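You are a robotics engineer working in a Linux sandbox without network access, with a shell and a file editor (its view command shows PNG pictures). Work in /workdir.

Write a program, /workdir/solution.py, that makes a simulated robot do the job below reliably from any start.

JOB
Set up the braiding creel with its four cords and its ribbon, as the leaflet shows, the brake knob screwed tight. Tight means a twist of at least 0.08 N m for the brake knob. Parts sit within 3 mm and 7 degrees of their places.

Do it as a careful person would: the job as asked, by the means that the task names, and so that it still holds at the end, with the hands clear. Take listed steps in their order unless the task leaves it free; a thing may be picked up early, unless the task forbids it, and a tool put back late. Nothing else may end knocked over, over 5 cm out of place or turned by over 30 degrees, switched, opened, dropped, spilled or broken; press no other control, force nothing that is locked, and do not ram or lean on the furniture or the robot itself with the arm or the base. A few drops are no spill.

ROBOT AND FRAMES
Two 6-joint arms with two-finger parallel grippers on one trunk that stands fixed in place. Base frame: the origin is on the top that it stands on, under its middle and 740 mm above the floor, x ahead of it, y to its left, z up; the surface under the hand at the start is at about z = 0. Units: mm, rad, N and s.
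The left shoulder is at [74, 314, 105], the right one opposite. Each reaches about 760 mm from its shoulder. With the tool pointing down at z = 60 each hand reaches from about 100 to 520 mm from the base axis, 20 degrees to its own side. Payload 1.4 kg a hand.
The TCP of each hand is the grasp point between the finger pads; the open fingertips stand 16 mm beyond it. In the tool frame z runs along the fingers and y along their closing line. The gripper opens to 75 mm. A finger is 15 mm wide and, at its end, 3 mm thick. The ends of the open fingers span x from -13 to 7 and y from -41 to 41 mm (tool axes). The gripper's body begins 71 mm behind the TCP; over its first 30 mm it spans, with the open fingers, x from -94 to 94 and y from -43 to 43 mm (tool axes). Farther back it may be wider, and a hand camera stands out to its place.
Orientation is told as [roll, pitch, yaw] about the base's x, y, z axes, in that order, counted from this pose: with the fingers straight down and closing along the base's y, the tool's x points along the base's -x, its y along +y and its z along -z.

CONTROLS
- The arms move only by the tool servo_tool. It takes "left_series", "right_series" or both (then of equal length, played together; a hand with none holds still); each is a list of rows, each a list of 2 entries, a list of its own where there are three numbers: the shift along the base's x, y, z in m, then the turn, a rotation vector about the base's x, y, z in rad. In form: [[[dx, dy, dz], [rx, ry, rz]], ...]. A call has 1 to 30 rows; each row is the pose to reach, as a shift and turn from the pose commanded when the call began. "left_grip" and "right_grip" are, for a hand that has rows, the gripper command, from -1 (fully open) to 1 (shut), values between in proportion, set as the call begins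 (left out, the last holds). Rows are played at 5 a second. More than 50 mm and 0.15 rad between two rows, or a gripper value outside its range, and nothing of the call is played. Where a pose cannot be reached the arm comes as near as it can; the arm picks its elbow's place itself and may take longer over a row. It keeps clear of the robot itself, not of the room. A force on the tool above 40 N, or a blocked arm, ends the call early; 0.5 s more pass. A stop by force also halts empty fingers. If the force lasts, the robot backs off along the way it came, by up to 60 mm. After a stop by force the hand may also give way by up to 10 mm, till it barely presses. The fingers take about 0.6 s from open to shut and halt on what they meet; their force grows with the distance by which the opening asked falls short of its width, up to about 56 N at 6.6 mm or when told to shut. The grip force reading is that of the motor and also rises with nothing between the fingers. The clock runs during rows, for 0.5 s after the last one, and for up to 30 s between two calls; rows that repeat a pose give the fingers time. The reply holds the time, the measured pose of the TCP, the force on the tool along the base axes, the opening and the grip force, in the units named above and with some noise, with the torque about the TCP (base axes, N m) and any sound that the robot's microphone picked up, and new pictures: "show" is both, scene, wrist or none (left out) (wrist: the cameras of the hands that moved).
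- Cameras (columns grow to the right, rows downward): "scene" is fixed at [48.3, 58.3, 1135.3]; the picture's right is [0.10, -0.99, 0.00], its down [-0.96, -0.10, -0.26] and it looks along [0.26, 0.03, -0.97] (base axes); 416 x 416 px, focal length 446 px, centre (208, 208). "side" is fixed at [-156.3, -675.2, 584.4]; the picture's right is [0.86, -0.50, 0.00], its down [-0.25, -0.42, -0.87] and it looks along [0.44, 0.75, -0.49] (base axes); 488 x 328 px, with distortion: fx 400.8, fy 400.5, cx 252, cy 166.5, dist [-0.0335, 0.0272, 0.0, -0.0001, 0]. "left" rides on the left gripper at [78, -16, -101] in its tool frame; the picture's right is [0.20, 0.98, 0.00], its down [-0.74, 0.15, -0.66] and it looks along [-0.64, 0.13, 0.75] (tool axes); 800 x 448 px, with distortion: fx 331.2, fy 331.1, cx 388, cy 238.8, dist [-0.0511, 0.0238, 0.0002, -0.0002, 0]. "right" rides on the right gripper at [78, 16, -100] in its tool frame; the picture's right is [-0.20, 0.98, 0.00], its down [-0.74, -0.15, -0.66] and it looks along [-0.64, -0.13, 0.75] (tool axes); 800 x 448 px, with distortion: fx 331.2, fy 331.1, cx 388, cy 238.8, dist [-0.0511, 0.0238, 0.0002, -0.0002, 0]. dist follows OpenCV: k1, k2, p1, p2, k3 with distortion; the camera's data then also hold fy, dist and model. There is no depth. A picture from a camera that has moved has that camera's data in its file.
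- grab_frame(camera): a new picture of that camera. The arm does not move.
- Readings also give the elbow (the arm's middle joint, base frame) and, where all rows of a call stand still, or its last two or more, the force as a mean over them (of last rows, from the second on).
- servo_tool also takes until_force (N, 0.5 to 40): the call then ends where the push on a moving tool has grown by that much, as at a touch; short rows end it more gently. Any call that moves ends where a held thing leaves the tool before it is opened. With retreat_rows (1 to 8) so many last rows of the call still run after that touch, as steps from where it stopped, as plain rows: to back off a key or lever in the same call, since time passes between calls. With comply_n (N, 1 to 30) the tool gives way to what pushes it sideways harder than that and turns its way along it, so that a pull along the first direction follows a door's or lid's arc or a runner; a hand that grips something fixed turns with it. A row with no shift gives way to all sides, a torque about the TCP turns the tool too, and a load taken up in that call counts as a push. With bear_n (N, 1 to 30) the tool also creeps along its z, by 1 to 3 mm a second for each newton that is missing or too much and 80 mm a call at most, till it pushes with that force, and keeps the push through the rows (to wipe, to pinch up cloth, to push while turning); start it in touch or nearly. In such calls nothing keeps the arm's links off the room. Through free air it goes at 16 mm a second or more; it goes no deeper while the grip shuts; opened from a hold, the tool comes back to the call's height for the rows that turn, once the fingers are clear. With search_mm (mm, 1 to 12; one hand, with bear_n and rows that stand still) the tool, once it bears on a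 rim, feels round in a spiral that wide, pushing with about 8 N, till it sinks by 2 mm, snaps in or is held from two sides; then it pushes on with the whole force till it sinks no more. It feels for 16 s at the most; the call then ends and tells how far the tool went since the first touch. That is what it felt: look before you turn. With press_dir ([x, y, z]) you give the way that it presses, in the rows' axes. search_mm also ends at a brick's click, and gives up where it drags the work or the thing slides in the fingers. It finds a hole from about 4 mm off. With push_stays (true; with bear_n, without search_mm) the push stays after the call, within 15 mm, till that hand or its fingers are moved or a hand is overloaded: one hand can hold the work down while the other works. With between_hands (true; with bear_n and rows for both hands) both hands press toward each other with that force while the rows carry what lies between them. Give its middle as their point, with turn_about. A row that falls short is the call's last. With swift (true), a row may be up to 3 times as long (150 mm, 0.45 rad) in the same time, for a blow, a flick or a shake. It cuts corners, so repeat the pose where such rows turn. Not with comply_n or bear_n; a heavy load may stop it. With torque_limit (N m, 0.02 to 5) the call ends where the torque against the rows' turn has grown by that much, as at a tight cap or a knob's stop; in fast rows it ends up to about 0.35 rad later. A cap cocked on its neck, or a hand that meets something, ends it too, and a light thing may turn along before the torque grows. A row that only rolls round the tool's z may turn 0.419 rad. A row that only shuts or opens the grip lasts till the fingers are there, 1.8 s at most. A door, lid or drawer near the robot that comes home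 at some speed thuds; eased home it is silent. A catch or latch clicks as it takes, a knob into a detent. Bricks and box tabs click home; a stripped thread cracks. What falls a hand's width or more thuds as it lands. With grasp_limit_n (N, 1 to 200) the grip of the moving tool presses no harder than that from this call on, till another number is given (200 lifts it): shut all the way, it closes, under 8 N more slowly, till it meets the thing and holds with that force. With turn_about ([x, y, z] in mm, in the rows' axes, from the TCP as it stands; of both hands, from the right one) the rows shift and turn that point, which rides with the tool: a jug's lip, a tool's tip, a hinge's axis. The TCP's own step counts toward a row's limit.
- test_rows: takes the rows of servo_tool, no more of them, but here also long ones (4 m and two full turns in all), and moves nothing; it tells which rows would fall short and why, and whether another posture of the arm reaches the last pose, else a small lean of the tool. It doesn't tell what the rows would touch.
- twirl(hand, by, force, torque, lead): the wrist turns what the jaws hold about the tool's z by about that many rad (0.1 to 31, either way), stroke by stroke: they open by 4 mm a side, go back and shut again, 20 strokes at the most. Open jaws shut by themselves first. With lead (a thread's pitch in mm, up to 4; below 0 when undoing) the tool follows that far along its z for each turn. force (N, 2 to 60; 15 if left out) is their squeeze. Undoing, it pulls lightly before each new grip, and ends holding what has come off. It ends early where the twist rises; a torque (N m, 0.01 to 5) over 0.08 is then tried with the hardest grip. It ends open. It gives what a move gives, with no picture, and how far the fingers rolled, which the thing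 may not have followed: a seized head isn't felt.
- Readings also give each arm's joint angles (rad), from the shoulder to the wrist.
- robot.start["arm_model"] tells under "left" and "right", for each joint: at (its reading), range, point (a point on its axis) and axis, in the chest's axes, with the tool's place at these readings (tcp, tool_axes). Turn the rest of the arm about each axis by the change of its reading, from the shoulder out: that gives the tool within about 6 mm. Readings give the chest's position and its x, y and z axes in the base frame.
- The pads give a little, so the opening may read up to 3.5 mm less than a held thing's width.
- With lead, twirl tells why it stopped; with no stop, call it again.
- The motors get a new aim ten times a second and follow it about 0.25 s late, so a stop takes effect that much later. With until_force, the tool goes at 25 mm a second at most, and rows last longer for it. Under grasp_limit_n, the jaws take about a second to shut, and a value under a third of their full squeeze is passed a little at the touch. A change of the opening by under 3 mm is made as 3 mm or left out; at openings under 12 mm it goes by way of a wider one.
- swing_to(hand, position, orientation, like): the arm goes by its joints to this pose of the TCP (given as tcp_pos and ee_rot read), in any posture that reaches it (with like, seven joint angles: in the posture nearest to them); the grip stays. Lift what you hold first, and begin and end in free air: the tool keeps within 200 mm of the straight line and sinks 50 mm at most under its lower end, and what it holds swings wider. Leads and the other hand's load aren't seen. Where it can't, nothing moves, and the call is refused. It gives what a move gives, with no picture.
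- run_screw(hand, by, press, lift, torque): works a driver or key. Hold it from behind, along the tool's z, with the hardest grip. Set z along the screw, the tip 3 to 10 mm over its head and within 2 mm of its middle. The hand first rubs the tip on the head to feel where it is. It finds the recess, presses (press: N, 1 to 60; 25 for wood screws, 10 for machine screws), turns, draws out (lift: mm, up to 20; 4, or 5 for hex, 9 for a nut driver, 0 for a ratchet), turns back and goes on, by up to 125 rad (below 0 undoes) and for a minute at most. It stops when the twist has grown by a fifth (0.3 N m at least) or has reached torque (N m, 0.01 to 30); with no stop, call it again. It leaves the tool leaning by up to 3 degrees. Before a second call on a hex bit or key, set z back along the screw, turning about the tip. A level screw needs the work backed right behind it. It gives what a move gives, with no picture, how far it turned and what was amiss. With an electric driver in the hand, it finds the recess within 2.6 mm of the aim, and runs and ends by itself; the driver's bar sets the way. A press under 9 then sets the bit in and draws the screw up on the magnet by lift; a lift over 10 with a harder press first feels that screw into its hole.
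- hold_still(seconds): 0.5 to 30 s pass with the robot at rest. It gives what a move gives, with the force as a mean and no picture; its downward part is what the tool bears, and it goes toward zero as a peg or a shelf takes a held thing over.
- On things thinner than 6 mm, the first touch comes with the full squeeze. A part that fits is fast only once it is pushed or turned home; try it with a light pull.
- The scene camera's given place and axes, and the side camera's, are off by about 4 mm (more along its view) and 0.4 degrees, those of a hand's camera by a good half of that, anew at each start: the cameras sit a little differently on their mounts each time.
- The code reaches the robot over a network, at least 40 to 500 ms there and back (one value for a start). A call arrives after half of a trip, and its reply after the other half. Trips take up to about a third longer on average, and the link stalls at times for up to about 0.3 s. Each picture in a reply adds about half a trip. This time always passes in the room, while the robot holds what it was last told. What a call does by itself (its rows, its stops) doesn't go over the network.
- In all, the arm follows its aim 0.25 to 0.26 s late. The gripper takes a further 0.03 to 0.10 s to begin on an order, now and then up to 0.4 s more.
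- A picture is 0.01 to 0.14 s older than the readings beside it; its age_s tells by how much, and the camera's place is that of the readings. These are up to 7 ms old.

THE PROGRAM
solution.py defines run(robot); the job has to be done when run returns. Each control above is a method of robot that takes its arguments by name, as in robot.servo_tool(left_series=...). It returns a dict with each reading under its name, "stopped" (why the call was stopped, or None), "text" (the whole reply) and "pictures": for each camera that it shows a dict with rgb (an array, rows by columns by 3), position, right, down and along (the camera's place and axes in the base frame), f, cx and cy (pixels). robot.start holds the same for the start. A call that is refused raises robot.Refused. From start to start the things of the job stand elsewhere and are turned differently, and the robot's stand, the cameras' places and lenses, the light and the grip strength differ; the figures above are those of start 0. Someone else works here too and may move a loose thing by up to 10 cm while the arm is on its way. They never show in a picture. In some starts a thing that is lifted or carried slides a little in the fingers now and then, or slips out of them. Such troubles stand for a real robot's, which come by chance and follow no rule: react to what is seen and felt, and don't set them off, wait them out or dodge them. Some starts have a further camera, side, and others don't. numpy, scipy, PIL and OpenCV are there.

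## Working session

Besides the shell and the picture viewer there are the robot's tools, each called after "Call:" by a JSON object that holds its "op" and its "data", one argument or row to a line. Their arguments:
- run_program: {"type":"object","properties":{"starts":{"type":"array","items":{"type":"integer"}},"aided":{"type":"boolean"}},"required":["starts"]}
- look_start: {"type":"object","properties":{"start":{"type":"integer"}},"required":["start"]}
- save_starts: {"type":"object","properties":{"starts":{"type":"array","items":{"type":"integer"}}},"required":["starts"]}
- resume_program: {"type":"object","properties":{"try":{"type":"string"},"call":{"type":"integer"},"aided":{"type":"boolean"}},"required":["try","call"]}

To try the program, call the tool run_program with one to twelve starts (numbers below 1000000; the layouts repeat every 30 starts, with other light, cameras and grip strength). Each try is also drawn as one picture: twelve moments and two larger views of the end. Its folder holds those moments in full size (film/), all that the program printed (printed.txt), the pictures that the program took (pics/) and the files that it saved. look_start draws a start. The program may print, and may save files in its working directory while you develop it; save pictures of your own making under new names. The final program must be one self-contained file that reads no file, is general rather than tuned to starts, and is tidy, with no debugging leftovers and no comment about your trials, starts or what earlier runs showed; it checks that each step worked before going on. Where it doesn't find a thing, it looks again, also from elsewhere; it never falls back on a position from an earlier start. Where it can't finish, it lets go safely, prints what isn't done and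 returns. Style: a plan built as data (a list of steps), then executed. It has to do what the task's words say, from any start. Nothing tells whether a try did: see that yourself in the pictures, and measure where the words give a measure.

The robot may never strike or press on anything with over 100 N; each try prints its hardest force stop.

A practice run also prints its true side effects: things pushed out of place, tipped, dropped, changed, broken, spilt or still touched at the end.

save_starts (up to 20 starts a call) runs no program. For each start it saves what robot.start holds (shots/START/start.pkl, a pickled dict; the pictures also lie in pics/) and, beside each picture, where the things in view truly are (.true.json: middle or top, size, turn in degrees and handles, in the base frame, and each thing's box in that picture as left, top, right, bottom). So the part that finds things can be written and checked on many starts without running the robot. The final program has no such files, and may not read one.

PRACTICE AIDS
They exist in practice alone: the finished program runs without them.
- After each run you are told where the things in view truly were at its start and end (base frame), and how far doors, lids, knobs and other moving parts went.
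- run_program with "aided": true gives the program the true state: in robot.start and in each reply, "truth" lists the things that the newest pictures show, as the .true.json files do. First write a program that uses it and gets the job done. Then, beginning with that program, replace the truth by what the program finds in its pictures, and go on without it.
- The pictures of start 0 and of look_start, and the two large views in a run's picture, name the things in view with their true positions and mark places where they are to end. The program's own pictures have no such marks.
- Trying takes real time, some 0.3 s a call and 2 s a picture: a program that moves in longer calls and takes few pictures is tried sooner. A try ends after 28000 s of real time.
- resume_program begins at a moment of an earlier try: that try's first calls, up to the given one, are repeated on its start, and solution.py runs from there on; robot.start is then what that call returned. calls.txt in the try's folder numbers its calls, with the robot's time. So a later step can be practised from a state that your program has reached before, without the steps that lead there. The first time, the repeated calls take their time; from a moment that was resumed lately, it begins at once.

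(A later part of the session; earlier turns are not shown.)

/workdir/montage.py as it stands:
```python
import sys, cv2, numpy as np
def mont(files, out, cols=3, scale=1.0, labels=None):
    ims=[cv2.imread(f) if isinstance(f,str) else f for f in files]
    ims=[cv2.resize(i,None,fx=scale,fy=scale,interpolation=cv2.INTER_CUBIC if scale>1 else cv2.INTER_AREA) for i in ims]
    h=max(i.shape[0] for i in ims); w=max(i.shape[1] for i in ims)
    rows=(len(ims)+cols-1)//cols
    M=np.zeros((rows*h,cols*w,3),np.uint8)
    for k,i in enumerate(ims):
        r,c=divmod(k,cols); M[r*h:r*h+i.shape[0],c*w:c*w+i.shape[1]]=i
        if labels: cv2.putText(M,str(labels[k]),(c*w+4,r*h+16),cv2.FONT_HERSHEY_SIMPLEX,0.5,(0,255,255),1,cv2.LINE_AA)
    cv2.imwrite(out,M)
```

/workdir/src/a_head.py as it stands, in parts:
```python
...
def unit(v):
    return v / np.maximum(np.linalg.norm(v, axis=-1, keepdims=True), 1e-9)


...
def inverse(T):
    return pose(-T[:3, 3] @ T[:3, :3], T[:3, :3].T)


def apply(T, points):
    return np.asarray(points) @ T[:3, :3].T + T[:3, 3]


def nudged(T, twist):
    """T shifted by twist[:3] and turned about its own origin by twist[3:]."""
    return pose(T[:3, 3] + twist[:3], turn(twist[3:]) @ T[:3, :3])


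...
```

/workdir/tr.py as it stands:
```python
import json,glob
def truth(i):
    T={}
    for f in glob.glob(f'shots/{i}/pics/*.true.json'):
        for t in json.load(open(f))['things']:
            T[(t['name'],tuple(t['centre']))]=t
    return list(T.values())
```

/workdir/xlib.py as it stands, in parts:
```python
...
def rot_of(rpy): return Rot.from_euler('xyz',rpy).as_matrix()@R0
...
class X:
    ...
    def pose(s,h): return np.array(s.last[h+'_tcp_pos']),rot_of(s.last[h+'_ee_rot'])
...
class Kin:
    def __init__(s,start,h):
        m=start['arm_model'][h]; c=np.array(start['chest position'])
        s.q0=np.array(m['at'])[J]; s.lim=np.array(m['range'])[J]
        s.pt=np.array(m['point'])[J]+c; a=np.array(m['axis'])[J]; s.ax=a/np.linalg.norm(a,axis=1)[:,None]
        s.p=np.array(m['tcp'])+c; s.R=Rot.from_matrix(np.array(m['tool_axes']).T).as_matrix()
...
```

View /workdir/v/a.png

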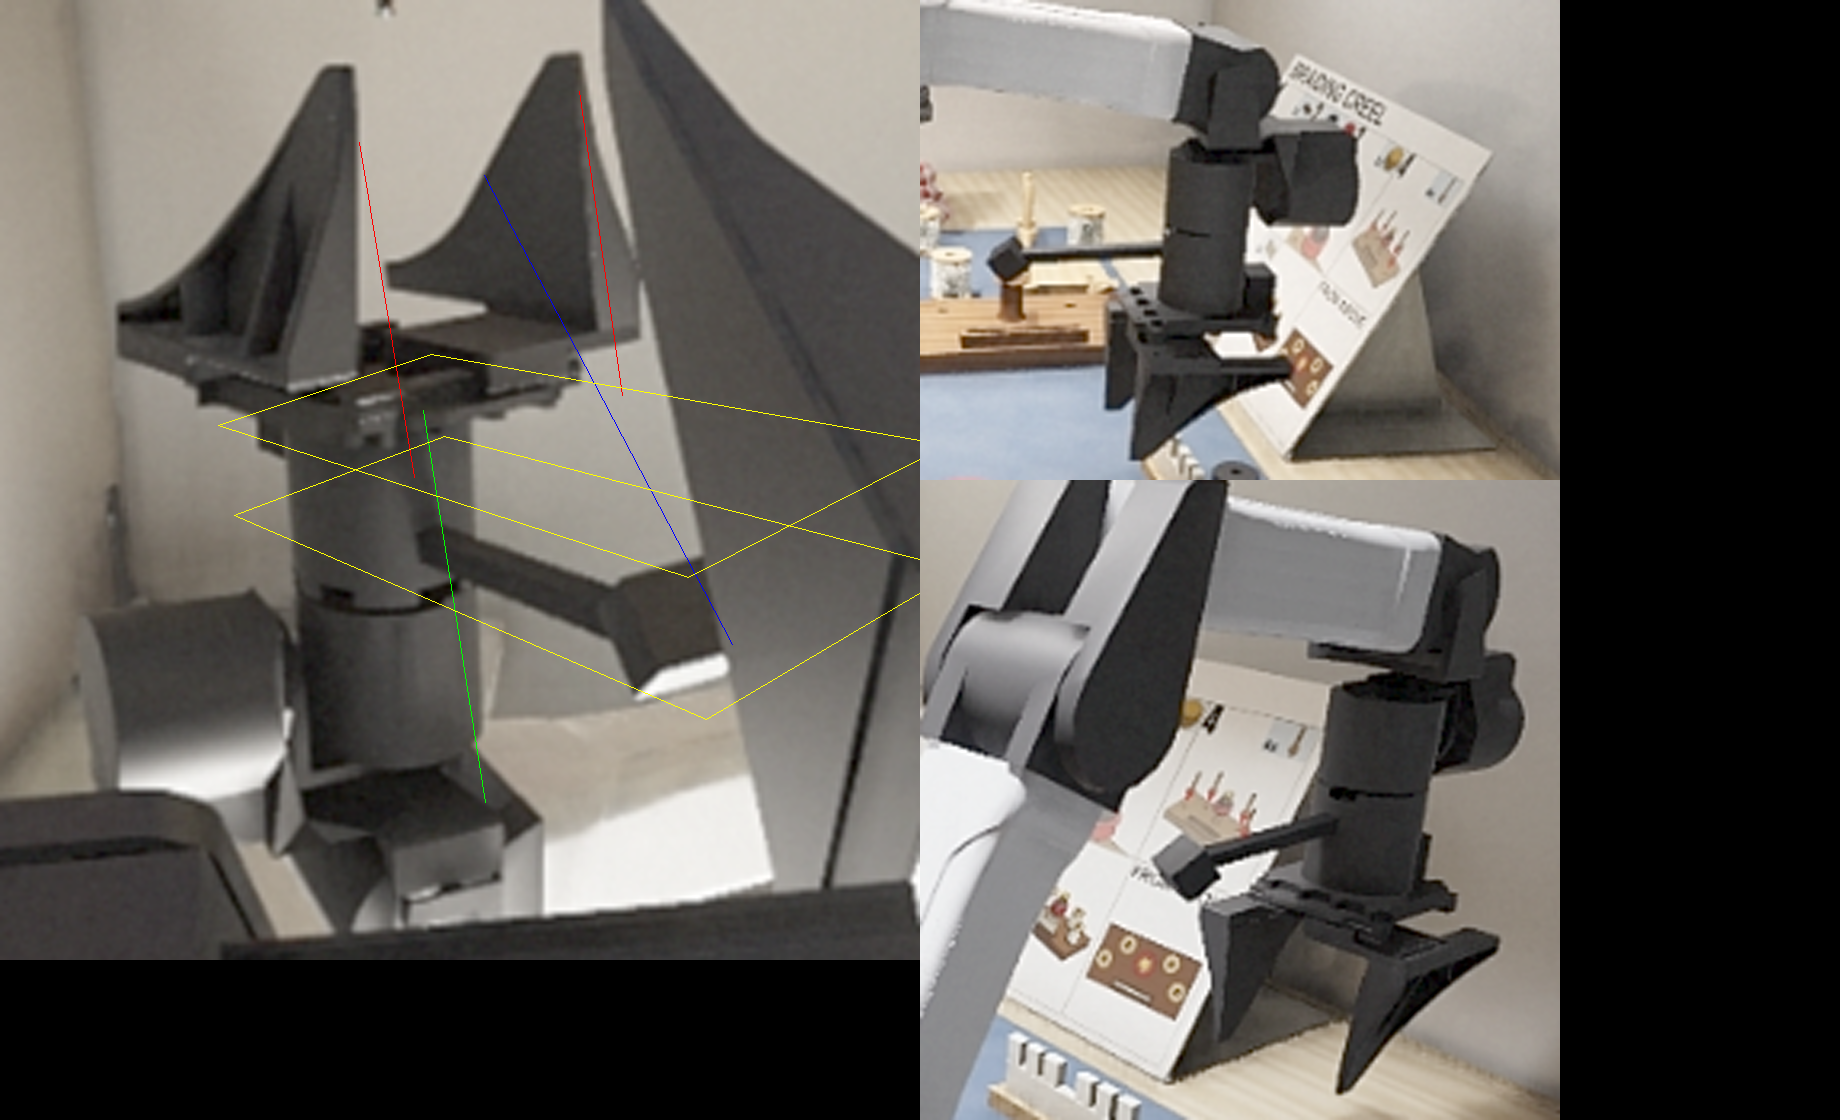

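```bash
cd /workdir; cat > src/b_shapes.py <<'E'
# ---------------------------------------------------------------- shapes

class Shape:
    """Convex solids (for hiding and clearance) and the edges that show in a picture."""

    def __init__(self):
        self.solids, self.lines, self.rings, self.walls = [], [], [], []
        self.reach = 0.0

    def hull(self, corners):
        planes = np.unique(ConvexHull(corners).equations.round(5), axis=0)
        self.solids.append((planes, None))
        self.reach = max(self.reach, np.linalg.norm(corners, axis=1).max())
        return self

    def block(self, xs, ys, zs):
        return self.hull(np.array([(x, y, z) for x in xs for y in ys for z in zs], float))

    def line(self, *points):
        self.lines += zip(np.array(points[:-1], float), np.array(points[1:], float))
        return self

    def frame(self, xs, ys, z):
        (x0, x1), (y0, y1) = xs, ys
        return self.line((x0, y0, z), (x1, y0, z), (x1, y1, z), (x0, y1, z), (x0, y0, z))

    def ring(self, radius, z, at=(0, 0)):
        self.rings.append((np.array([*at, z], float), radius))
        return self

    def drum(self, radius, z0, z1, at=(0, 0), rims=(0, 1), wall=True):
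        self.solids.append((np.array([(0, 0, 1, -z1), (0, 0, -1, z0)], float), (np.array(at), radius)))
        self.reach = max(self.reach, np.hypot(np.hypot(*at) + radius, max(abs(z0), abs(z1))))
        if wall:
            self.walls.append((np.array(at, float), radius, z0, z1))
        for end in rims:
            self.ring(radius, (z0, z1)[end], at)
        return self

    def edges(self, eye, spacing):
        """Points along the edges as seen from the eye, and the edges' directions there."""
        lines, points, tangents = list(self.lines), [], []
        for at, radius, z0, z1 in self.walls:
            dx, dy = eye[:2] - at
            half = np.arccos(min(radius / np.hypot(dx, dy), 1))
            for a in np.arctan2(dy, dx) + np.array([-half, half]):
                xy = at + radius * np.array([np.cos(a), np.sin(a)])
                lines.append((np.r_[xy, z0], np.r_[xy, z1]))
        for a, b in lines:
            n = int(np.clip(np.linalg.norm(b - a) / spacing, 1, 45))
            points.append(a + np.outer((np.arange(n) + 0.5) / n, b - a))
            tangents.append(np.tile(unit(b - a), (n, 1)))
        for centre, radius in self.rings:
            a = np.linspace(0, 2 * np.pi, int(np.clip(6.3 * radius / spacing, 12, 60)), endpoint=False)
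            points.append(centre + radius * np.c_[np.cos(a), np.sin(a), 0 * a])
            tangents.append(np.c_[-np.sin(a), np.cos(a), 0 * a])
        return np.vstack(points), np.vstack(tangents)

    def hides(self, points, eye, swell):
        """Which points lie behind the solids, these being swollen by that much."""
        rays, hidden = unit(eye - points), np.zeros(len(points), bool)
        near = np.linalg.norm(np.cross(points, rays), axis=1) < self.reach + swell + 1
        if not near.any():
            return hidden
        p, d = points[near], rays[near]
        far = np.linalg.norm(eye - p, axis=1)
        for planes, round_ in self.solids:
            rate = d @ planes[:, :3].T + 1e-9
            t = (swell - p @ planes[:, :3].T - planes[:, 3]) / rate
            enter = np.where(rate < 0, t, 0).max(axis=1)
            leave = np.where(rate > 0, t, far[:, None]).min(axis=1)
            if round_:
                o, a = p[:, :2] - round_[0], (d[:, :2] ** 2).sum(axis=1) + 1e-9
                b = (o * d[:, :2]).sum(axis=1)
                root = np.sqrt(np.maximum(b * b - a * ((o * o).sum(axis=1) - (round_[1] + swell) ** 2), 0))
                enter, leave = np.maximum(enter, (-b - root) / a), np.minimum(leave, (root - b) / a)
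            hidden[near] |= leave > enter + 0.01
        return hidden

    def distance(self, points):
        """The distance of each point from the solids (a little short near corners)."""
        least = np.full(len(points), np.inf)
        for planes, round_ in self.solids:
            out = (points @ planes[:, :3].T + planes[:, 3]).max(axis=1)
            if round_:
                side = np.linalg.norm(points[:, :2] - round_[0], axis=1) - round_[1]
                out = np.where((out > 0) & (side > 0), np.hypot(out, side), np.maximum(out, side))
            least = np.minimum(least, out)
        return least


class Body:
    """A shape at a pose."""

    def __init__(self, shape, T):
        self.shape, self.T = shape, T

    @property
    def p(self):
        return self.T[:3, 3]

    @property
    def axis(self):
        return self.T[:3, 2]

    def hides(self, points, eye, swell):
        back = inverse(self.T)
        return self.shape.hides(apply(back, points), apply(back, eye), swell)

    def distance(self, points):
        return self.shape.distance(apply(inverse(self.T), points))


E
cat > src/d_view.py <<'E'
# ---------------------------------------------------------------- pictures and edge fitting

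def sample(image, uv):
    """Bilinear lookup of an array of pixel positions."""
    flat = np.asarray(uv, np.float32).reshape(-1, 2)
    padded = np.resize(flat, (len(flat) // 512 + 1, 512, 2))
    got = cv2.remap(image, padded, None, cv2.INTER_LINEAR, borderMode=cv2.BORDER_CONSTANT)
    return got.reshape(-1, *image.shape[2:])[:len(flat)].reshape(*uv.shape[:-1], *image.shape[2:])


class View:
    """A picture with its camera's pose T, and the hand that rides with that camera."""

    def __init__(self, picture):
        axes = np.array([picture["right"], picture["down"], picture["along"]]).T
        self.T = pose(picture["position"], Rotation.from_matrix(axes).as_matrix())
        self.focal = np.array([picture["f"], picture.get("fy", picture["f"])])
        self.centre = np.array([picture["cx"], picture["cy"]]) - 0.5
        self.dist = np.array(picture.get("dist", np.zeros(5)), float)
        self.size = np.array(picture["rgb"].shape[1::-1])
        self.riders = []
        self.rgb = rgb = cv2.GaussianBlur(picture["rgb"].astype(np.float32), (0, 0), 0.8)
        r, g, b = cv2.split(rgb)
        light = cv2.GaussianBlur(rgb.max(axis=2), (0, 0), 4)[..., None] + 25
        self.slopes = self.slopes_of(cv2.merge([(r + g + b) / 3, r - b, g - (r + b) / 2])) / light
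        self.blue = np.log((b + 15) / (r + 15))

    @staticmethod
    def slopes_of(image):
        return np.dstack([cv2.Sobel(image, -1, *d, scale=1 / 8) for d in ((1, 0), (0, 1))])

    @property
    def p(self):
        return self.T[:3, 3]

    def project(self, points):
        v = (points - self.p) @ self.T[:3, :3]
        xy = np.clip(v[..., :2] / np.maximum(v[..., 2:], 1), -3, 3)
        x, y = xy[..., :1], xy[..., 1:]
        k1, k2, p1, p2, k3 = self.dist
        r2 = x * x + y * y
        bent = xy * (1 + r2 * (k1 + r2 * (k2 + r2 * k3)) + 2 * p1 * y + 2 * p2 * x) + r2 * [p2, p1]
        return bent * self.focal + self.centre

    def inside(self, uv, border=3):
        return ((uv > border) & (uv < self.size - 1 - border)).all(axis=-1)

    def sees(self, points, others, own=None):
        """Which points are in the picture and behind none of the bodies, nor behind the hand."""
        seen = self.inside(self.project(points))
        covers = [(b, -0.2 if b is own else b.shape.swell) for b in others]
        covers += [(Body(shape, self.T @ T), shape.swell) for shape, T in self.riders]
        for body, swell in covers:
            if seen.any():
                seen[seen] = ~body.hides(points[seen], self.p, swell)
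        return seen

    def outline(self, body, others=(), pixels=4.0):
        """The body's visible edge points, their pixels and the edges' normals in the picture."""
        spacing = pixels * np.linalg.norm(body.p - self.p) / self.focal[0]
        points, tangents = body.shape.edges(apply(inverse(body.T), self.p), spacing)
        points, tangents = apply(body.T, points), tangents @ body.T[:3, :3].T
        seen = self.sees(points, [body] + [b for b in others if b is not body], body)
        points, uv = points[seen], self.project(points[seen])
        along = unit(self.project(points + 0.2 * tangents[seen]) - uv)
        return points, uv, along[:, ::-1] * [1, -1]

    def strength(self, uv, normals):
        """How strongly the colour changes across the normals rather than along the edges."""
        g = sample(self.slopes, uv)
        nx, ny = normals[..., :1], normals[..., 1:]
        across = np.linalg.norm(g[..., :3] * nx + g[..., 3:] * ny, axis=-1)
        along = np.linalg.norm(g[..., :3] * ny - g[..., 3:] * nx, axis=-1)
        return np.maximum(across - 0.7 * along, 0)

    def crossings(self, uv, normals, span):
        """The edges met within span pixels along each normal: their offsets and weights."""
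        steps = np.arange(-span, span + 0.1, 0.5)
        s = self.strength(uv[:, None] + steps[:, None] * normals[:, None], normals[:, None])
        left, mid, right = s[:, :-2], s[:, 1:-1], s[:, 2:]
        offsets = steps[1:-1] + 0.25 * (right - left) / np.maximum(2 * mid - left - right, 1e-6)
        weights = np.where((mid > left) & (mid >= right), mid ** 2 / (mid ** 2 + 0.03 ** 2), 0)
        weights *= np.sqrt(mid / (mid.max(axis=1, keepdims=True) + 1e-6))
        best = np.argsort(-weights, axis=1)[:, :5]
        return np.take_along_axis(offsets, best, 1), np.take_along_axis(weights, best, 1)

    def support(self, body, others=(), slack=1.5):
        """The share of the body's visible edges that the picture bears out, and their number."""
        _, uv, normals = self.outline(body, others)
        if len(uv) == 0:
            return 0.0, 0
        offsets, weights = self.crossings(uv, normals, 3)
        return (weights * (np.abs(offsets) < slack)).max(axis=1).mean(), len(uv)


def firmness(mm, rad):
    """The information matrix of a pose that is known to these standard deviations."""
    return np.diag(1 / np.r_[np.broadcast_to(mm, 3), np.broadcast_to(rad, 3)] ** 2)


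def fit(pairs, free, others=(), blurs=(6, 3, 1.5, 0.8)):
    """Moves the free views and bodies until the edges of each (view, body) pair lie on the picture's.

    free maps each of them to the firmness of its present pose. Returns their covariances.
    """
    slot = {m: slice(6 * i, 6 * i + 6) for i, m in enumerate(free)}
    start = {m: m.T for m in free}
    prior = np.zeros((6 * len(free),) * 2)
    for m in free:
        prior[slot[m], slot[m]] = free[m]
    normal = prior
    for blur in blurs:
        rows, offsets, weights = [], [], []
        for view, body in pairs:
            points, uv, normals = view.outline(body, others)
            if len(points) == 0:
                continue
            pull = np.stack([((view.project(points + 0.1 * e) - uv) * normals).sum(axis=1) / 0.1
                             for e in (X, Y, Z)], axis=1)
            row = np.zeros((len(points), len(prior)))
            for m, sign in ((body, 1), (view, -1)):
                if m in free:
                    row[:, slot[m]] = sign * np.c_[pull, np.cross(points - m.p, pull)]
            found = view.crossings(uv, normals, np.ceil(2.5 * blur + 1))
            rows.append(row), offsets.append(found[0]), weights.append(found[1])
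        if not rows:
            break
        rows, offsets, weights = np.vstack(rows), np.vstack(offsets), np.vstack(weights)
        moved = np.concatenate([gap(m.T, start[m]) for m in free])
        step = np.zeros(len(prior))
        for _ in range(8):
            like = weights * np.exp(-0.5 * ((offsets - (rows @ step)[:, None]) / blur) ** 2)
            like /= (like.sum(axis=1, keepdims=True) + 0.15) * (blur + 0.4) ** 2
            normal = prior + rows.T @ (rows * like.sum(axis=1)[:, None])
            step = np.linalg.solve(normal, rows.T @ (like * offsets).sum(axis=1) - prior @ moved)
        for m in free:
            m.T = nudged(m.T, step[slot[m]])
    spread = np.linalg.inv(normal)
    return {m: spread[slot[m], slot[m]] for m in free}


E
sed -i 's/^    def __init__(self):\n        self.solids/XX/' src/b_shapes.py
python3 - <<'E'
s=open('/workdir/src/b_shapes.py').read()
s=s.replace("""    def __init__(self):
        self.solids, self.lines, self.rings, self.walls = [], [], [], []
        self.reach = 0.0
""","""    def __init__(self, swell=-0.2):
        self.solids, self.lines, self.rings, self.walls = [], [], [], []
        self.reach, self.swell = 0.0, swell
""")
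open('/workdir/src/b_shapes.py','w').write(s)
E
cat > dev.py <<'E'
import glob,pickle,json,os
for _f in sorted(glob.glob('/workdir/src/*.py')): exec(compile(open(_f).read(),_f,'exec'))
np.set_printoptions(precision=3,suppress=True,linewidth=170)
from montage import mont
from xlib import rot_of,Kin,J
from tr import truth
def loadlog(run): return pickle.load(open(f'/workdir/runs/{run}/log.pkl','rb'))
def draw(view,bodies,others=(),k=1,box=None,rgb=None,gamma=1.0):
    im=np.clip(view.rgb if rgb is None else rgb,0,255); im=(255*(im/255)**gamma).astype(np.uint8)[...,::-1]
    x0,y0,x1,y1=[int(v) for v in box] if box is not None else (0,0,*view.size)
    x0=max(x0,0);y0=max(y0,0)
    im=cv2.resize(np.ascontiguousarray(im[y0:y1,x0:x1]),None,fx=k,fy=k,interpolation=cv2.INTER_CUBIC)
    for i,b in enumerate(bodies):
        _,uv,_=view.outline(b,others)
        for u in (uv-[x0,y0]+.5)*k-.5: cv2.circle(im,tuple((u*16).round().astype(int)),12 if k>1.5 else 6,[(0,255,0),(255,0,255),(0,255,255),(255,255,0)][i%4],-1,cv2.LINE_AA,4)
    return im
E
cat > t4.py <<'E'
from dev import *
from scipy.optimize import minimize
G=dict(top=31.,hx=112.,hy=-10.,gx=66.,gy=42.,hr=6.,ry=-50.,rx=60.,rw=9.,rz=45.,sx=55.5,sw=4.5,py=18.,bx=157.,by=437.,rkz=26.,rk0=20.,rk1=130.,rk2=120.,rk3=220.,rr=6.,
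  p1r=17.,p1z=76.,p2r=4.,p3z=113.,p0r=12.)
def board(g):
    s=Shape().block((-160,160),(-440,440),(0,9)).frame((-g['bx'],g['bx']),(-g['by'],g['by']),9)
    s.block((g['rk0'],g['rk1']),(g['rk2']+60,g['rk3']+60),(9,g['rkz'])).frame((g['rk0'],g['rk1']),(g['rk2']+60,g['rk3']+60),g['rkz'])
    for x in (40,110):
        for y in (200,260): s.ring(g['rr'],g['rkz'],(x,y))
    return s
def base(g):
    s=Shape().block((-140,140),(-70,70),(9,g['top'])).frame((-140,140),(-70,70),g['top'])
    for x in (-1,1): s.ring(g['hr'],g['top'],(x*g['hx'],g['hy'])).ring(g['hr'],g['top'],(x*g['gx'],g['gy']))
    xs=(-g['rx'],g['rx']); ys=(g['ry']-g['rw'],g['ry']+g['rw'])
    s.block(xs,ys,(g['top'],g['rz'])).frame(xs,ys,g['rz']).frame((-g['sx'],g['sx']),(g['ry']-g['sw'],g['ry']+g['sw']),g['rz'])
    at=(0,g['py'])
    s.drum(g['p0r'],g['top'],g['p1z']-8,at,rims=()).drum(g['p1r'],g['p1z']-1,g['p1z'],at,rims=(1,),wall=False).drum(g['p2r'],g['p1z'],g['p3z'],at,rims=(1,))
    return s
def hand(w):
    s=Shape(2.5)
    S=[(15,-9,2.5),(-12,-26,7.5),(-42,-50,20),(-62,-94,26),(-72,-94,26)]
    for side in (-1,1):
        for a,b in zip(S,S[1:]): s.hull(np.array([(x,side*(w/2+y),z) for z,xb,t in (a,b) for x in (xb,6) for y in (0,t)],float))
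    return s.block((-94,6),(-50,50),(-85,-60))
def views(run,h):
    out=[]
    for n,kw,r in loadlog(run)[1:]:
        if h in r.get('pictures',{}):
            v=View(r['pictures'][h]); v.tool=pose(r[h+'_tcp_pos'],rot_of(r[h+'_ee_rot'])); v.read=v.T.copy(); v.rep=r; v.raw=r['pictures'][h]['rgb']
            v.riders=[(hand(r[h+'_width']),inverse(v.T)@v.tool)]; out.append(v)
    return out
def scene(run,g):
    T={t['name']:t for t in loadlog(run)[0][2]['truth']}
    return [Body(board(g),pose(np.array(T['blue work board']['centre'])*[1,1,0])),Body(base(g),pose(np.array(T['creel base']['centre'])*[1,1,0]))]
if __name__=='__main__':
    run='007_start12'; B=scene(run,G); V=views(run,'left')
    ims=[draw(V[i],B,B) for i in (0,1)]
    import time;t=time.time()
    for v in V:
        fit([(v,b) for b in B],{v:firmness(15,.06)},B,(20,14,10,7,5,3,2,1))
        print(gap(v.T,v.read)*[1,1,1,57.3,57.3,57.3],[np.round(v.support(b,B),2) for b in B])
    print(time.time()-t)
    ims+=[draw(V[i],B,B) for i in (0,1,7,11)]
    mont(ims,'v/a.png',2)
E
python3 t4.py
```

```text
[-1.464  3.009 -2.523 -0.74   0.95   1.018] [array([  0.92, 197.  ]), array([  0.58, 301.  ])]
[-2.059  2.227 -3.322 -0.323  0.625  1.444] [array([  0.93, 208.  ]), array([  0.57, 341.  ])]
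[ 0.166  2.115  1.435 -0.579  1.321  0.885] [array([  0.9, 156. ]), array([  0.59, 355.  ])]
[-2.393  4.256  1.618 -1.139  1.13   0.489] [array([  0.86, 193.  ]), array([  0.64, 319.  ])]
[-4.39   2.599 -2.457 -0.937  0.418  0.474] [array([  0.82, 218.  ]), array([  0.57, 204.  ])]
[-2.039  3.624 -2.797 -0.407  0.984  1.077] [array([  0.87, 174.  ]), array([  0.52, 337.  ])]
[  7.704   2.23  -12.572  -0.491   3.444   1.392] [array([ 0.54, 29.  ]), array([  0.57, 366.  ])]
[ 1.521  5.049 -1.994 -0.989  0.906  0.671] [array([  0.87, 183.  ]), array([  0.53, 388.  ])]
[  8.421   1.213 -11.203   1.125   2.174   1.2  ] [array([ 0.88, 86.  ]), array([  0.48, 395.  ])]
[  7.895   9.799 -21.408  -2.652   1.667   0.843] [array([ 0.27, 18.  ]), array([  0.59, 390.  ])]
[-4.393  3.608 -4.775 -1.436 -1.093  1.721] [array([  0.65, 110.  ]), array([  0.63, 361.  ])]
[10.066 -4.781 -0.89   0.039  1.924  2.591] [array([  0.66, 128.  ]), array([  0.48, 380.  ])]
[-1.811  4.078 -2.723 -0.728  1.084  0.038] [array([  0.78, 212.  ]), array([  0.6, 366. ])]
[-2.451  5.233  2.055 -0.086  2.11   0.118] [array([  0.65, 104.  ]), array([  0.49, 337.  ])]
[  3.272   5.311 -17.636  -1.481   2.339   1.034] [array([ 0.57, 43.  ]), array([  0.67, 286.  ])]
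[-4.205  4.869 -2.371 -1.197  0.699  0.246] [array([  0.92, 193.  ]), array([  0.71, 159.  ])]
[-0.872  2.11  -4.421 -0.982  0.624  0.961] [array([  0.91, 197.  ]), array([  0.63, 299.  ])]
[-1.544  3.641 -2.924 -0.565  0.84   1.232] [array([  0.93, 204.  ]), array([  0.59, 308.  ])]
[17.944 -0.861 -5.174 -0.598  0.834  1.561] [array([  0.4, 173. ]), array([  0.55, 387.  ])]
1.611997365951538
```

View /workdir/v/a.png

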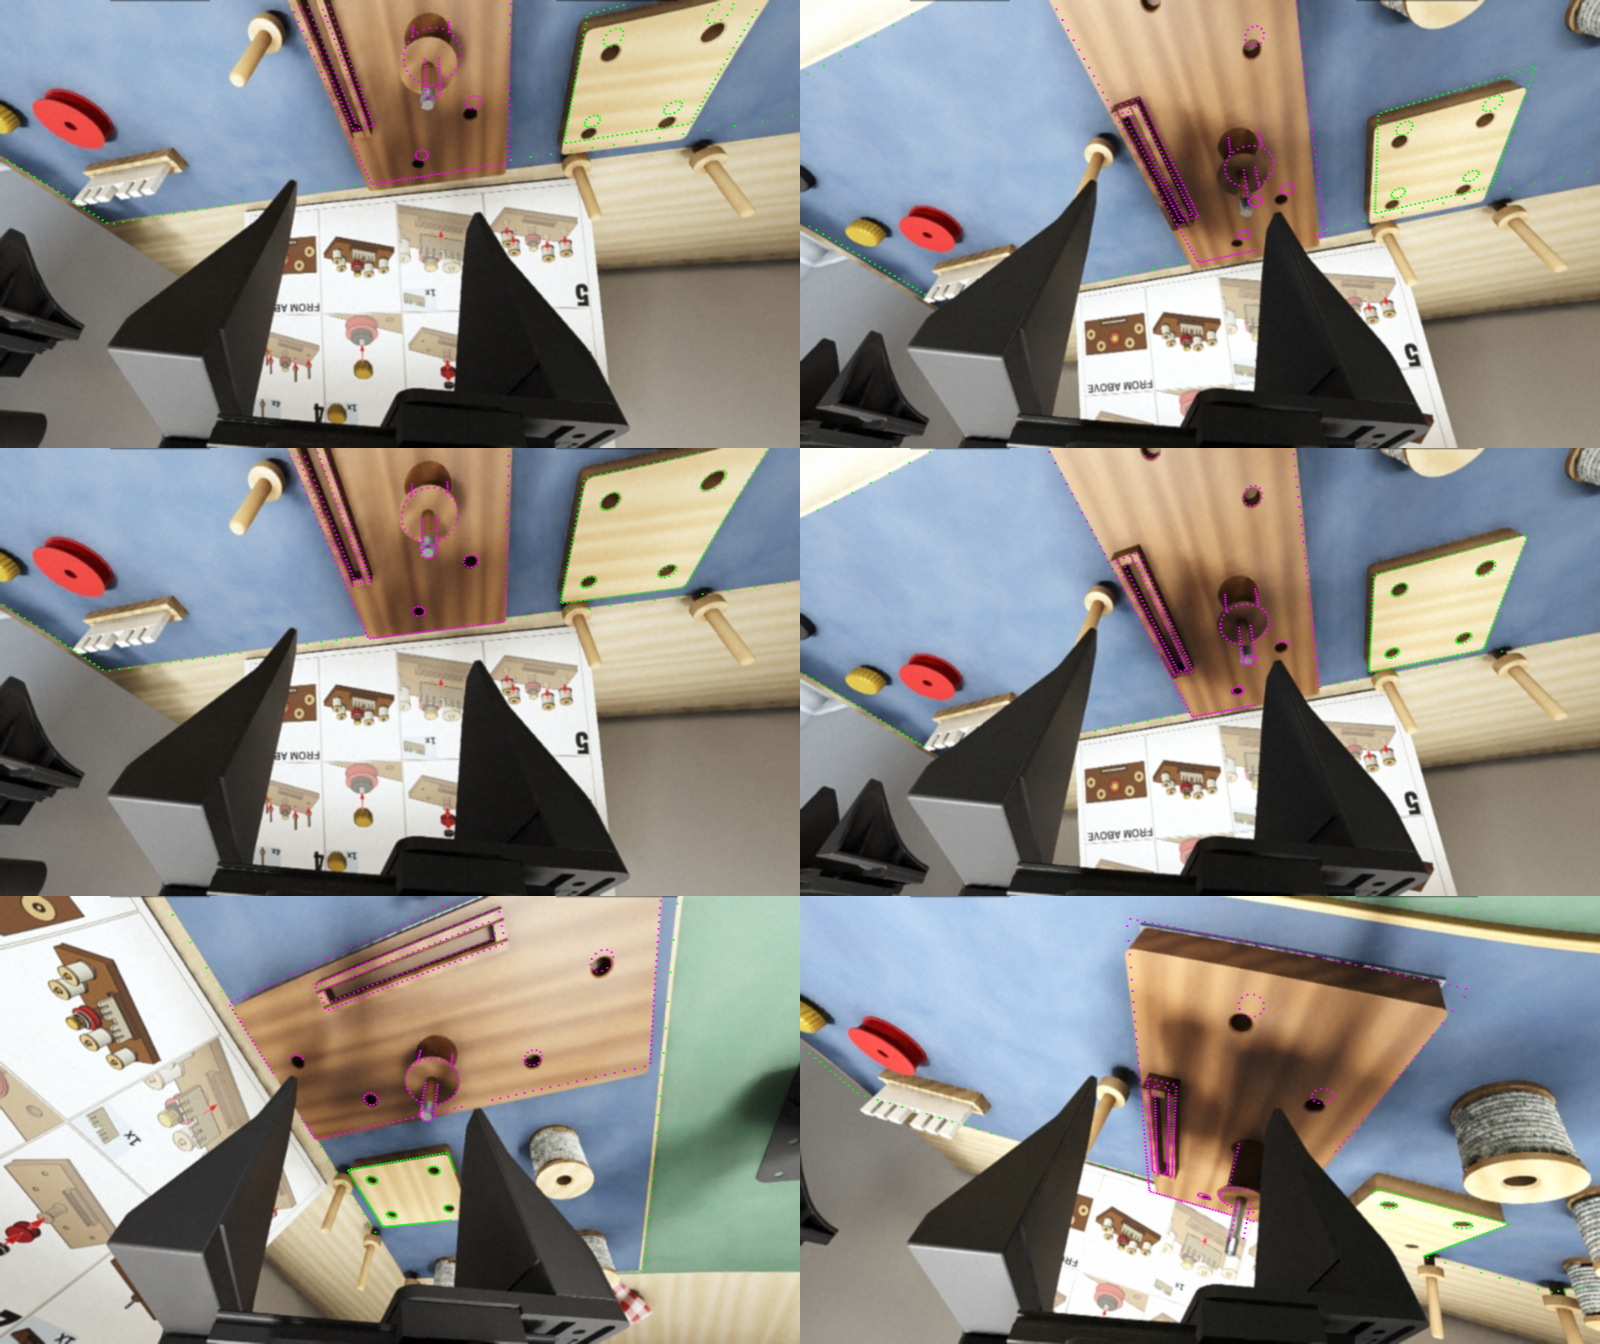

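```bash
cd /workdir; cat > ba.py <<'E'
from dev import *
def bundle(items,G,names,blurs,sig=3.0):
    """items: list of (view, make(G)->list of bodies, firmness or None); geometry GN with poses eliminated"""
    G=dict(G)
    for blur in blurs:
        H=np.eye(len(names))/sig**2; g=np.zeros(len(names)); keep=[]
        cache={}
        for v,mk,firm in items:
            if mk not in cache: cache[mk]=(mk(G),[mk({**G,n:G[n]+1e-3}) for n in names])
            B,Bs=cache[mk]; rows=[];offs=[];ws=[]
            for bi,b in enumerate(B):
                sp=4*np.linalg.norm(b.p-v.p)/v.focal[0]; eye=apply(inverse(b.T),v.p)
                P,Tn=b.shape.edges(eye,sp); P=apply(b.T,P); Tn=Tn@b.T[:3,:3].T
                seen=v.sees(P,B,b)
                if not seen.any(): continue
                Pv=P[seen]; uv=v.project(Pv); al=unit(v.project(Pv+.2*Tn[seen])-uv); n=al[:,::-1]*[1,-1]
                pull=np.stack([((v.project(Pv+.1*e)-uv)*n).sum(1)/.1 for e in (X,Y,Z)],1)
                cols=[]
                for Bk in Bs:
                    Q=apply(Bk[bi].T,Bk[bi].shape.edges(eye,sp)[0])
                    cols.append(((Q[seen]-Pv)*pull).sum(1)/1e-3 if len(Q)==len(P) else np.zeros(len(Pv)))
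                rows.append(np.c_[-pull,-np.cross(Pv-v.p,pull),np.array(cols).T]); o,w=v.crossings(uv,n,np.ceil(2.5*blur+1)); offs.append(o);ws.append(w)
            if not rows: continue
            rows=np.vstack(rows);o=np.vstack(offs);w=np.vstack(ws)
            like=w*np.exp(-.5*(o/blur)**2); like/=(like.sum(1,keepdims=True)+.15)
            N=rows.T@(rows*like.sum(1)[:,None]); r=rows.T@(like*o).sum(1)
            A=np.linalg.inv(N[:6,:6]+firm)
            H+=N[6:,6:]-N[6:,:6]@A@N[:6,6:]; g+=r[6:]-N[6:,:6]@A@r[:6]; keep.append((v,A,N[:6,6:],r[:6]))
        d=np.linalg.solve(H,g)
        for n,x in zip(names,d): G[n]+=x
        for v,A,N,r in keep: v.T=nudged(v.T,A@(r-N@d))
    return G
E
cat > t5.py <<'E'
from t4 import *; from ba import bundle
items=[];sets=[]
for run in ('007_start0','007_start12','007_start11'):
    mk=(lambda run:(lambda T:lambda g:[Body(board(g),T[0].T),Body(base(g),T[1].T)])(scene(run,G)))(run)
    B=mk(G)
    for h in ('left','right'):
        V=views(run,h)
        for v in V: fit([(v,b) for b in B],{v:firmness(8,.06)},B,(20,14,10,7,5,3,2,1))
        m=np.median([gap(v.T,v.read) for v in V],0); print(run,h,m*[1,1,1,57.3,57.3,57.3])
        for v in V:
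            v.T=nudged(v.read,m); fit([(v,b) for b in B],{v:firmness(3,.015)},B,(8,5,3,2)); items.append((v,mk,firmness(3,.015)))
        sets.append((run,h,V,mk))
g=bundle(items,G,list(G),[5]*4+[3]*6+[2]*6+[1.2]*8+[.8]*8)
print({k:round(float(v),1) for k,v in g.items()})
pickle.dump((g,[(run,h,[(v.T,v.read,v.tool,v.rep[h+'_joint angles'],[v.support(b,mk(g)) for b in mk(g)]) for v in V]) for run,h,V,mk in sets]),open('cal.pkl','wb'))
run,h,V,mk=sets[2]; B=mk(g); V2=sets[3][2]
mont([draw(V[i],B,B,2,(200,0,600,280),V[i].raw) for i in (5,7,11,18)]+[draw(V2[i],B,B,2,(200,0,600,280),V2[i].raw) for i in (2,5)],'v/a.png',2)
E
time python3 t5.py
```

```text
007_start0 left [ 4.068  5.801 -4.347  3.114  1.2   -1.767]
007_start0 right [-11.157  15.722  -4.328   2.504  -3.011  -1.244]
007_start12 left [-1.498  3.62  -2.799 -0.728  0.988  1.018]
007_start12 right [ 1.641  3.399 -5.593 -1.667  0.851 -0.802]
007_start11 left [-3.035 -2.283 -3.765 -1.286 -2.808  0.611]
007_start11 right [ 0.234  7.71  -6.142 -1.24  -0.494 -1.487]
{'top': 33.0, 'hx': 111.8, 'hy': -11.9, 'gx': 65.8, 'gy': 39.9, 'hr': 5.2, 'ry': -51.9, 'rx': 57.7, 'rw': 8.3, 'rz': 42.8, 'sx': 57.7, 'sw': 8.3, 'py': 15.1, 'bx': 156.7, 'by': 436.3, 'rkz': 25.5, 'rk0': 20.4, 'rk1': 131.0, 'rk2': 120.1, 'rk3': 220.8, 'rr': 5.4, 'p1r': 17.9, 'p1z': 73.1, 'p2r': 3.9, 'p3z': 112.2, 'p0r': 11.6}
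real	1m30.441s
user	1m29.268s
sys	0m1.351s
```

View /workdir/v/a.png

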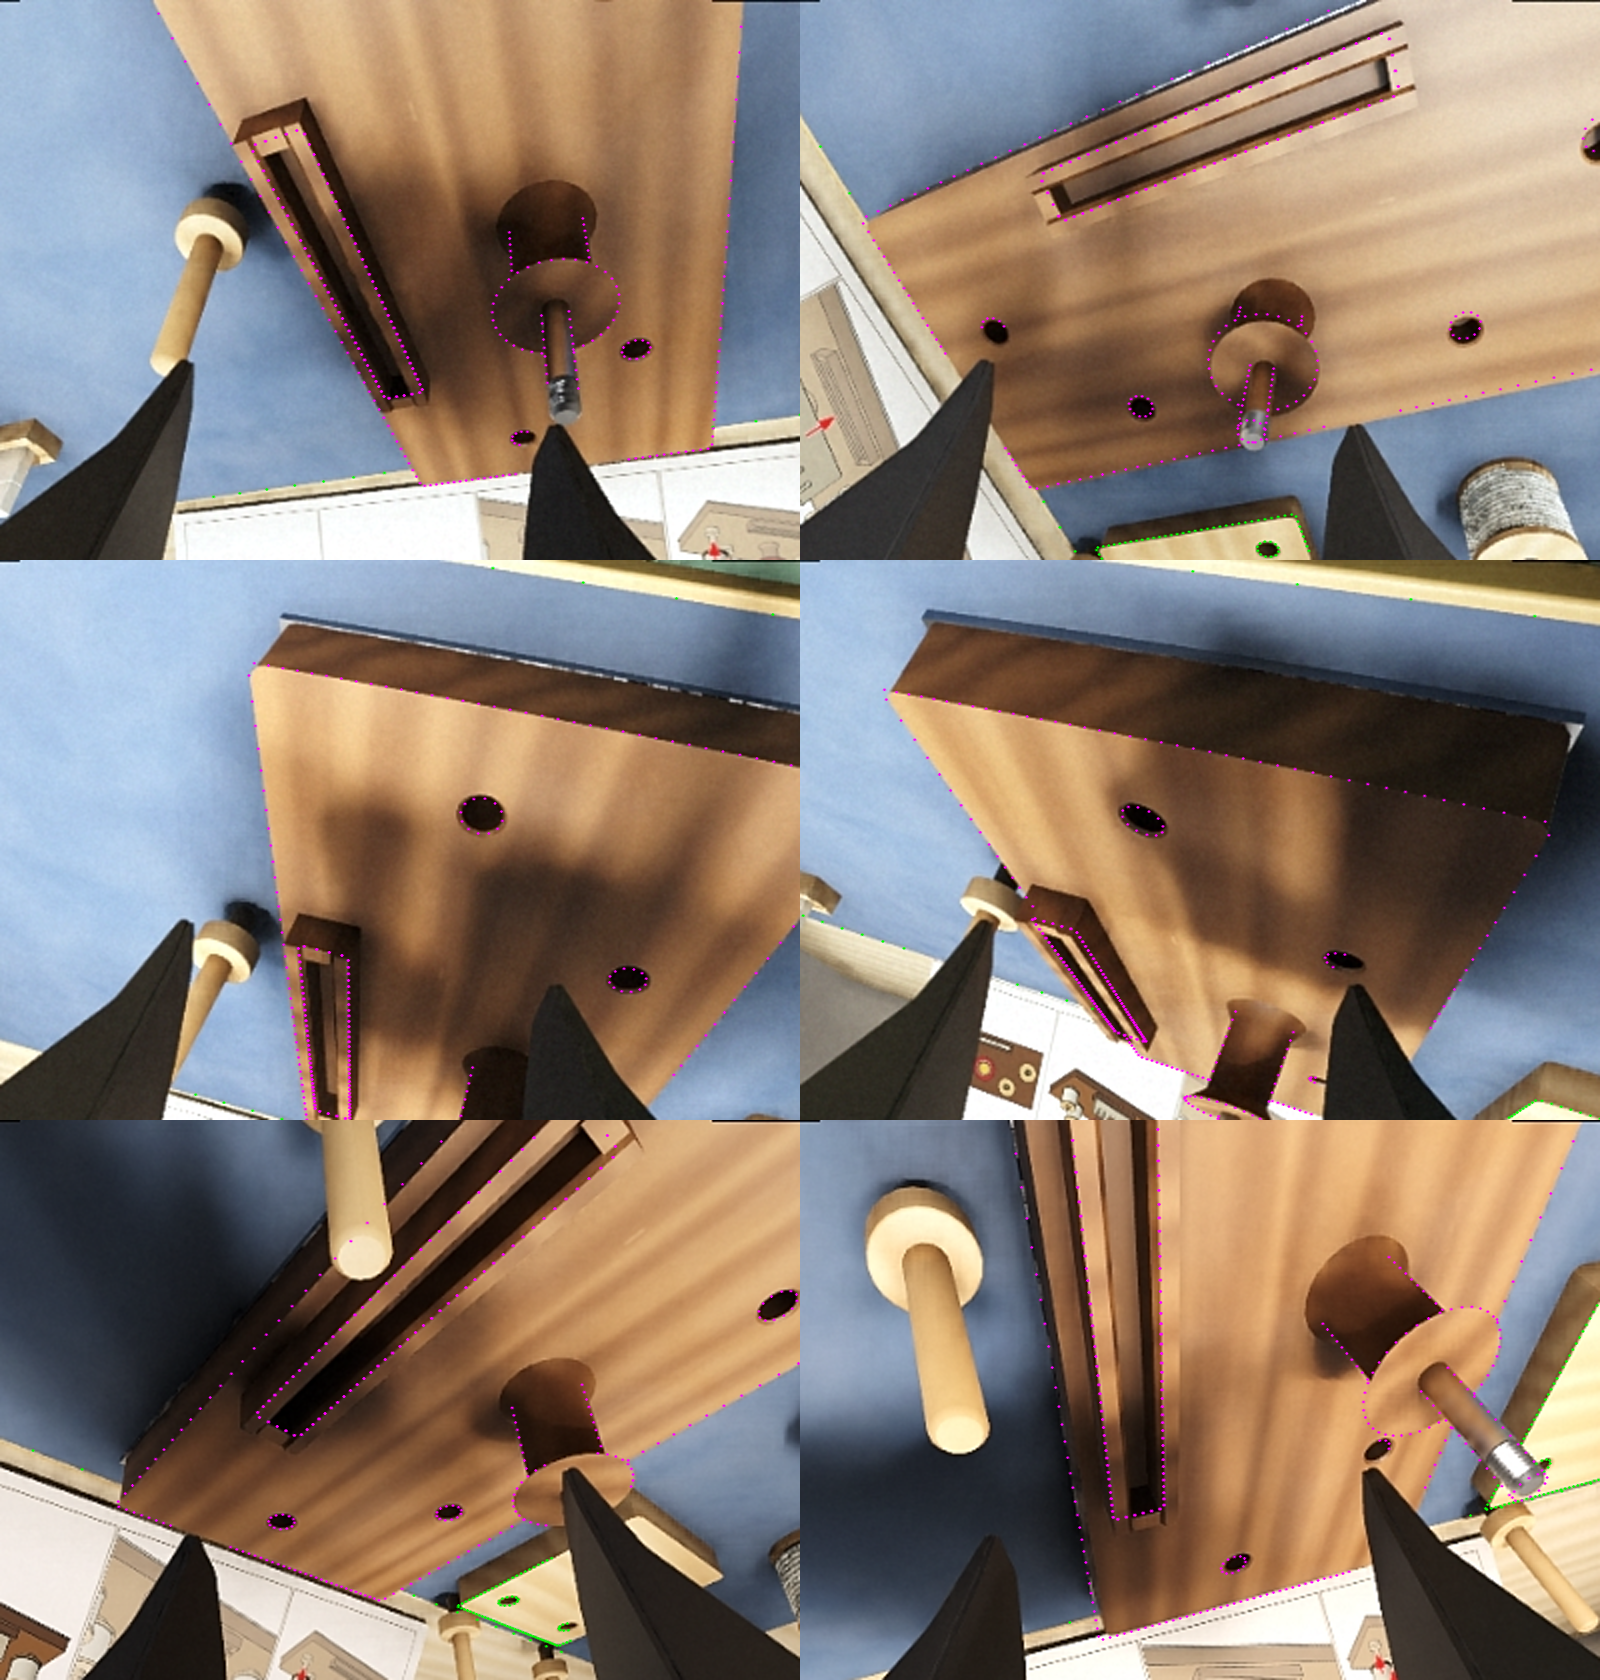

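```bash
cd /workdir
cat > t6.py <<'E'
from t4 import *
g,cal=pickle.load(open('cal.pkl','rb'))
best={}
for run,h,L in cal:
    V=views(run,h); T=loadlog(run)[0][2]['truth']
    for v,l in zip(V,L):
        v.T=l[0]
        for t in T:
            if t['name'] in('creel spindle','cord bobbin','ribbon bobbin','brake disc','brake knob','guide comb'):
                p=np.array(t['centre']); r=max(t['size'])*.55; d=np.linalg.norm(p-v.p)
                pts=p+np.array([[0,0,0],[r*.6,0,0],[-r*.6,0,0],[0,r*.6,0],[0,-r*.6,0],[0,0,t['size'][2]/2],[0,0,-t['size'][2]/2]])
                if v.sees(pts,[]).all(): best.setdefault(t['name'],[]).append((d/ (0.4+np.hypot(*(p-v.p)[:2])/d),v.raw,v.project(p),r*331/((p-v.p)@v.T[:3,2])*1.25))
ims=[]
for n,l in best.items():
    l.sort(key=lambda x:x[0])
    for d,rgb,uv,r in l[:3]:
        k=400/(2*r); M=np.array([[-k,0,200+k*uv[0]],[0,-k,200+k*uv[1]]])
        ims.append((255*(cv2.warpAffine(rgb,M,(400,400),flags=cv2.INTER_CUBIC)/255)**.7).astype(np.uint8)[...,::-1])
mont(ims,'v/a.png',6,0.75)
E
python3 t6.py
```

```text
(no output)
```

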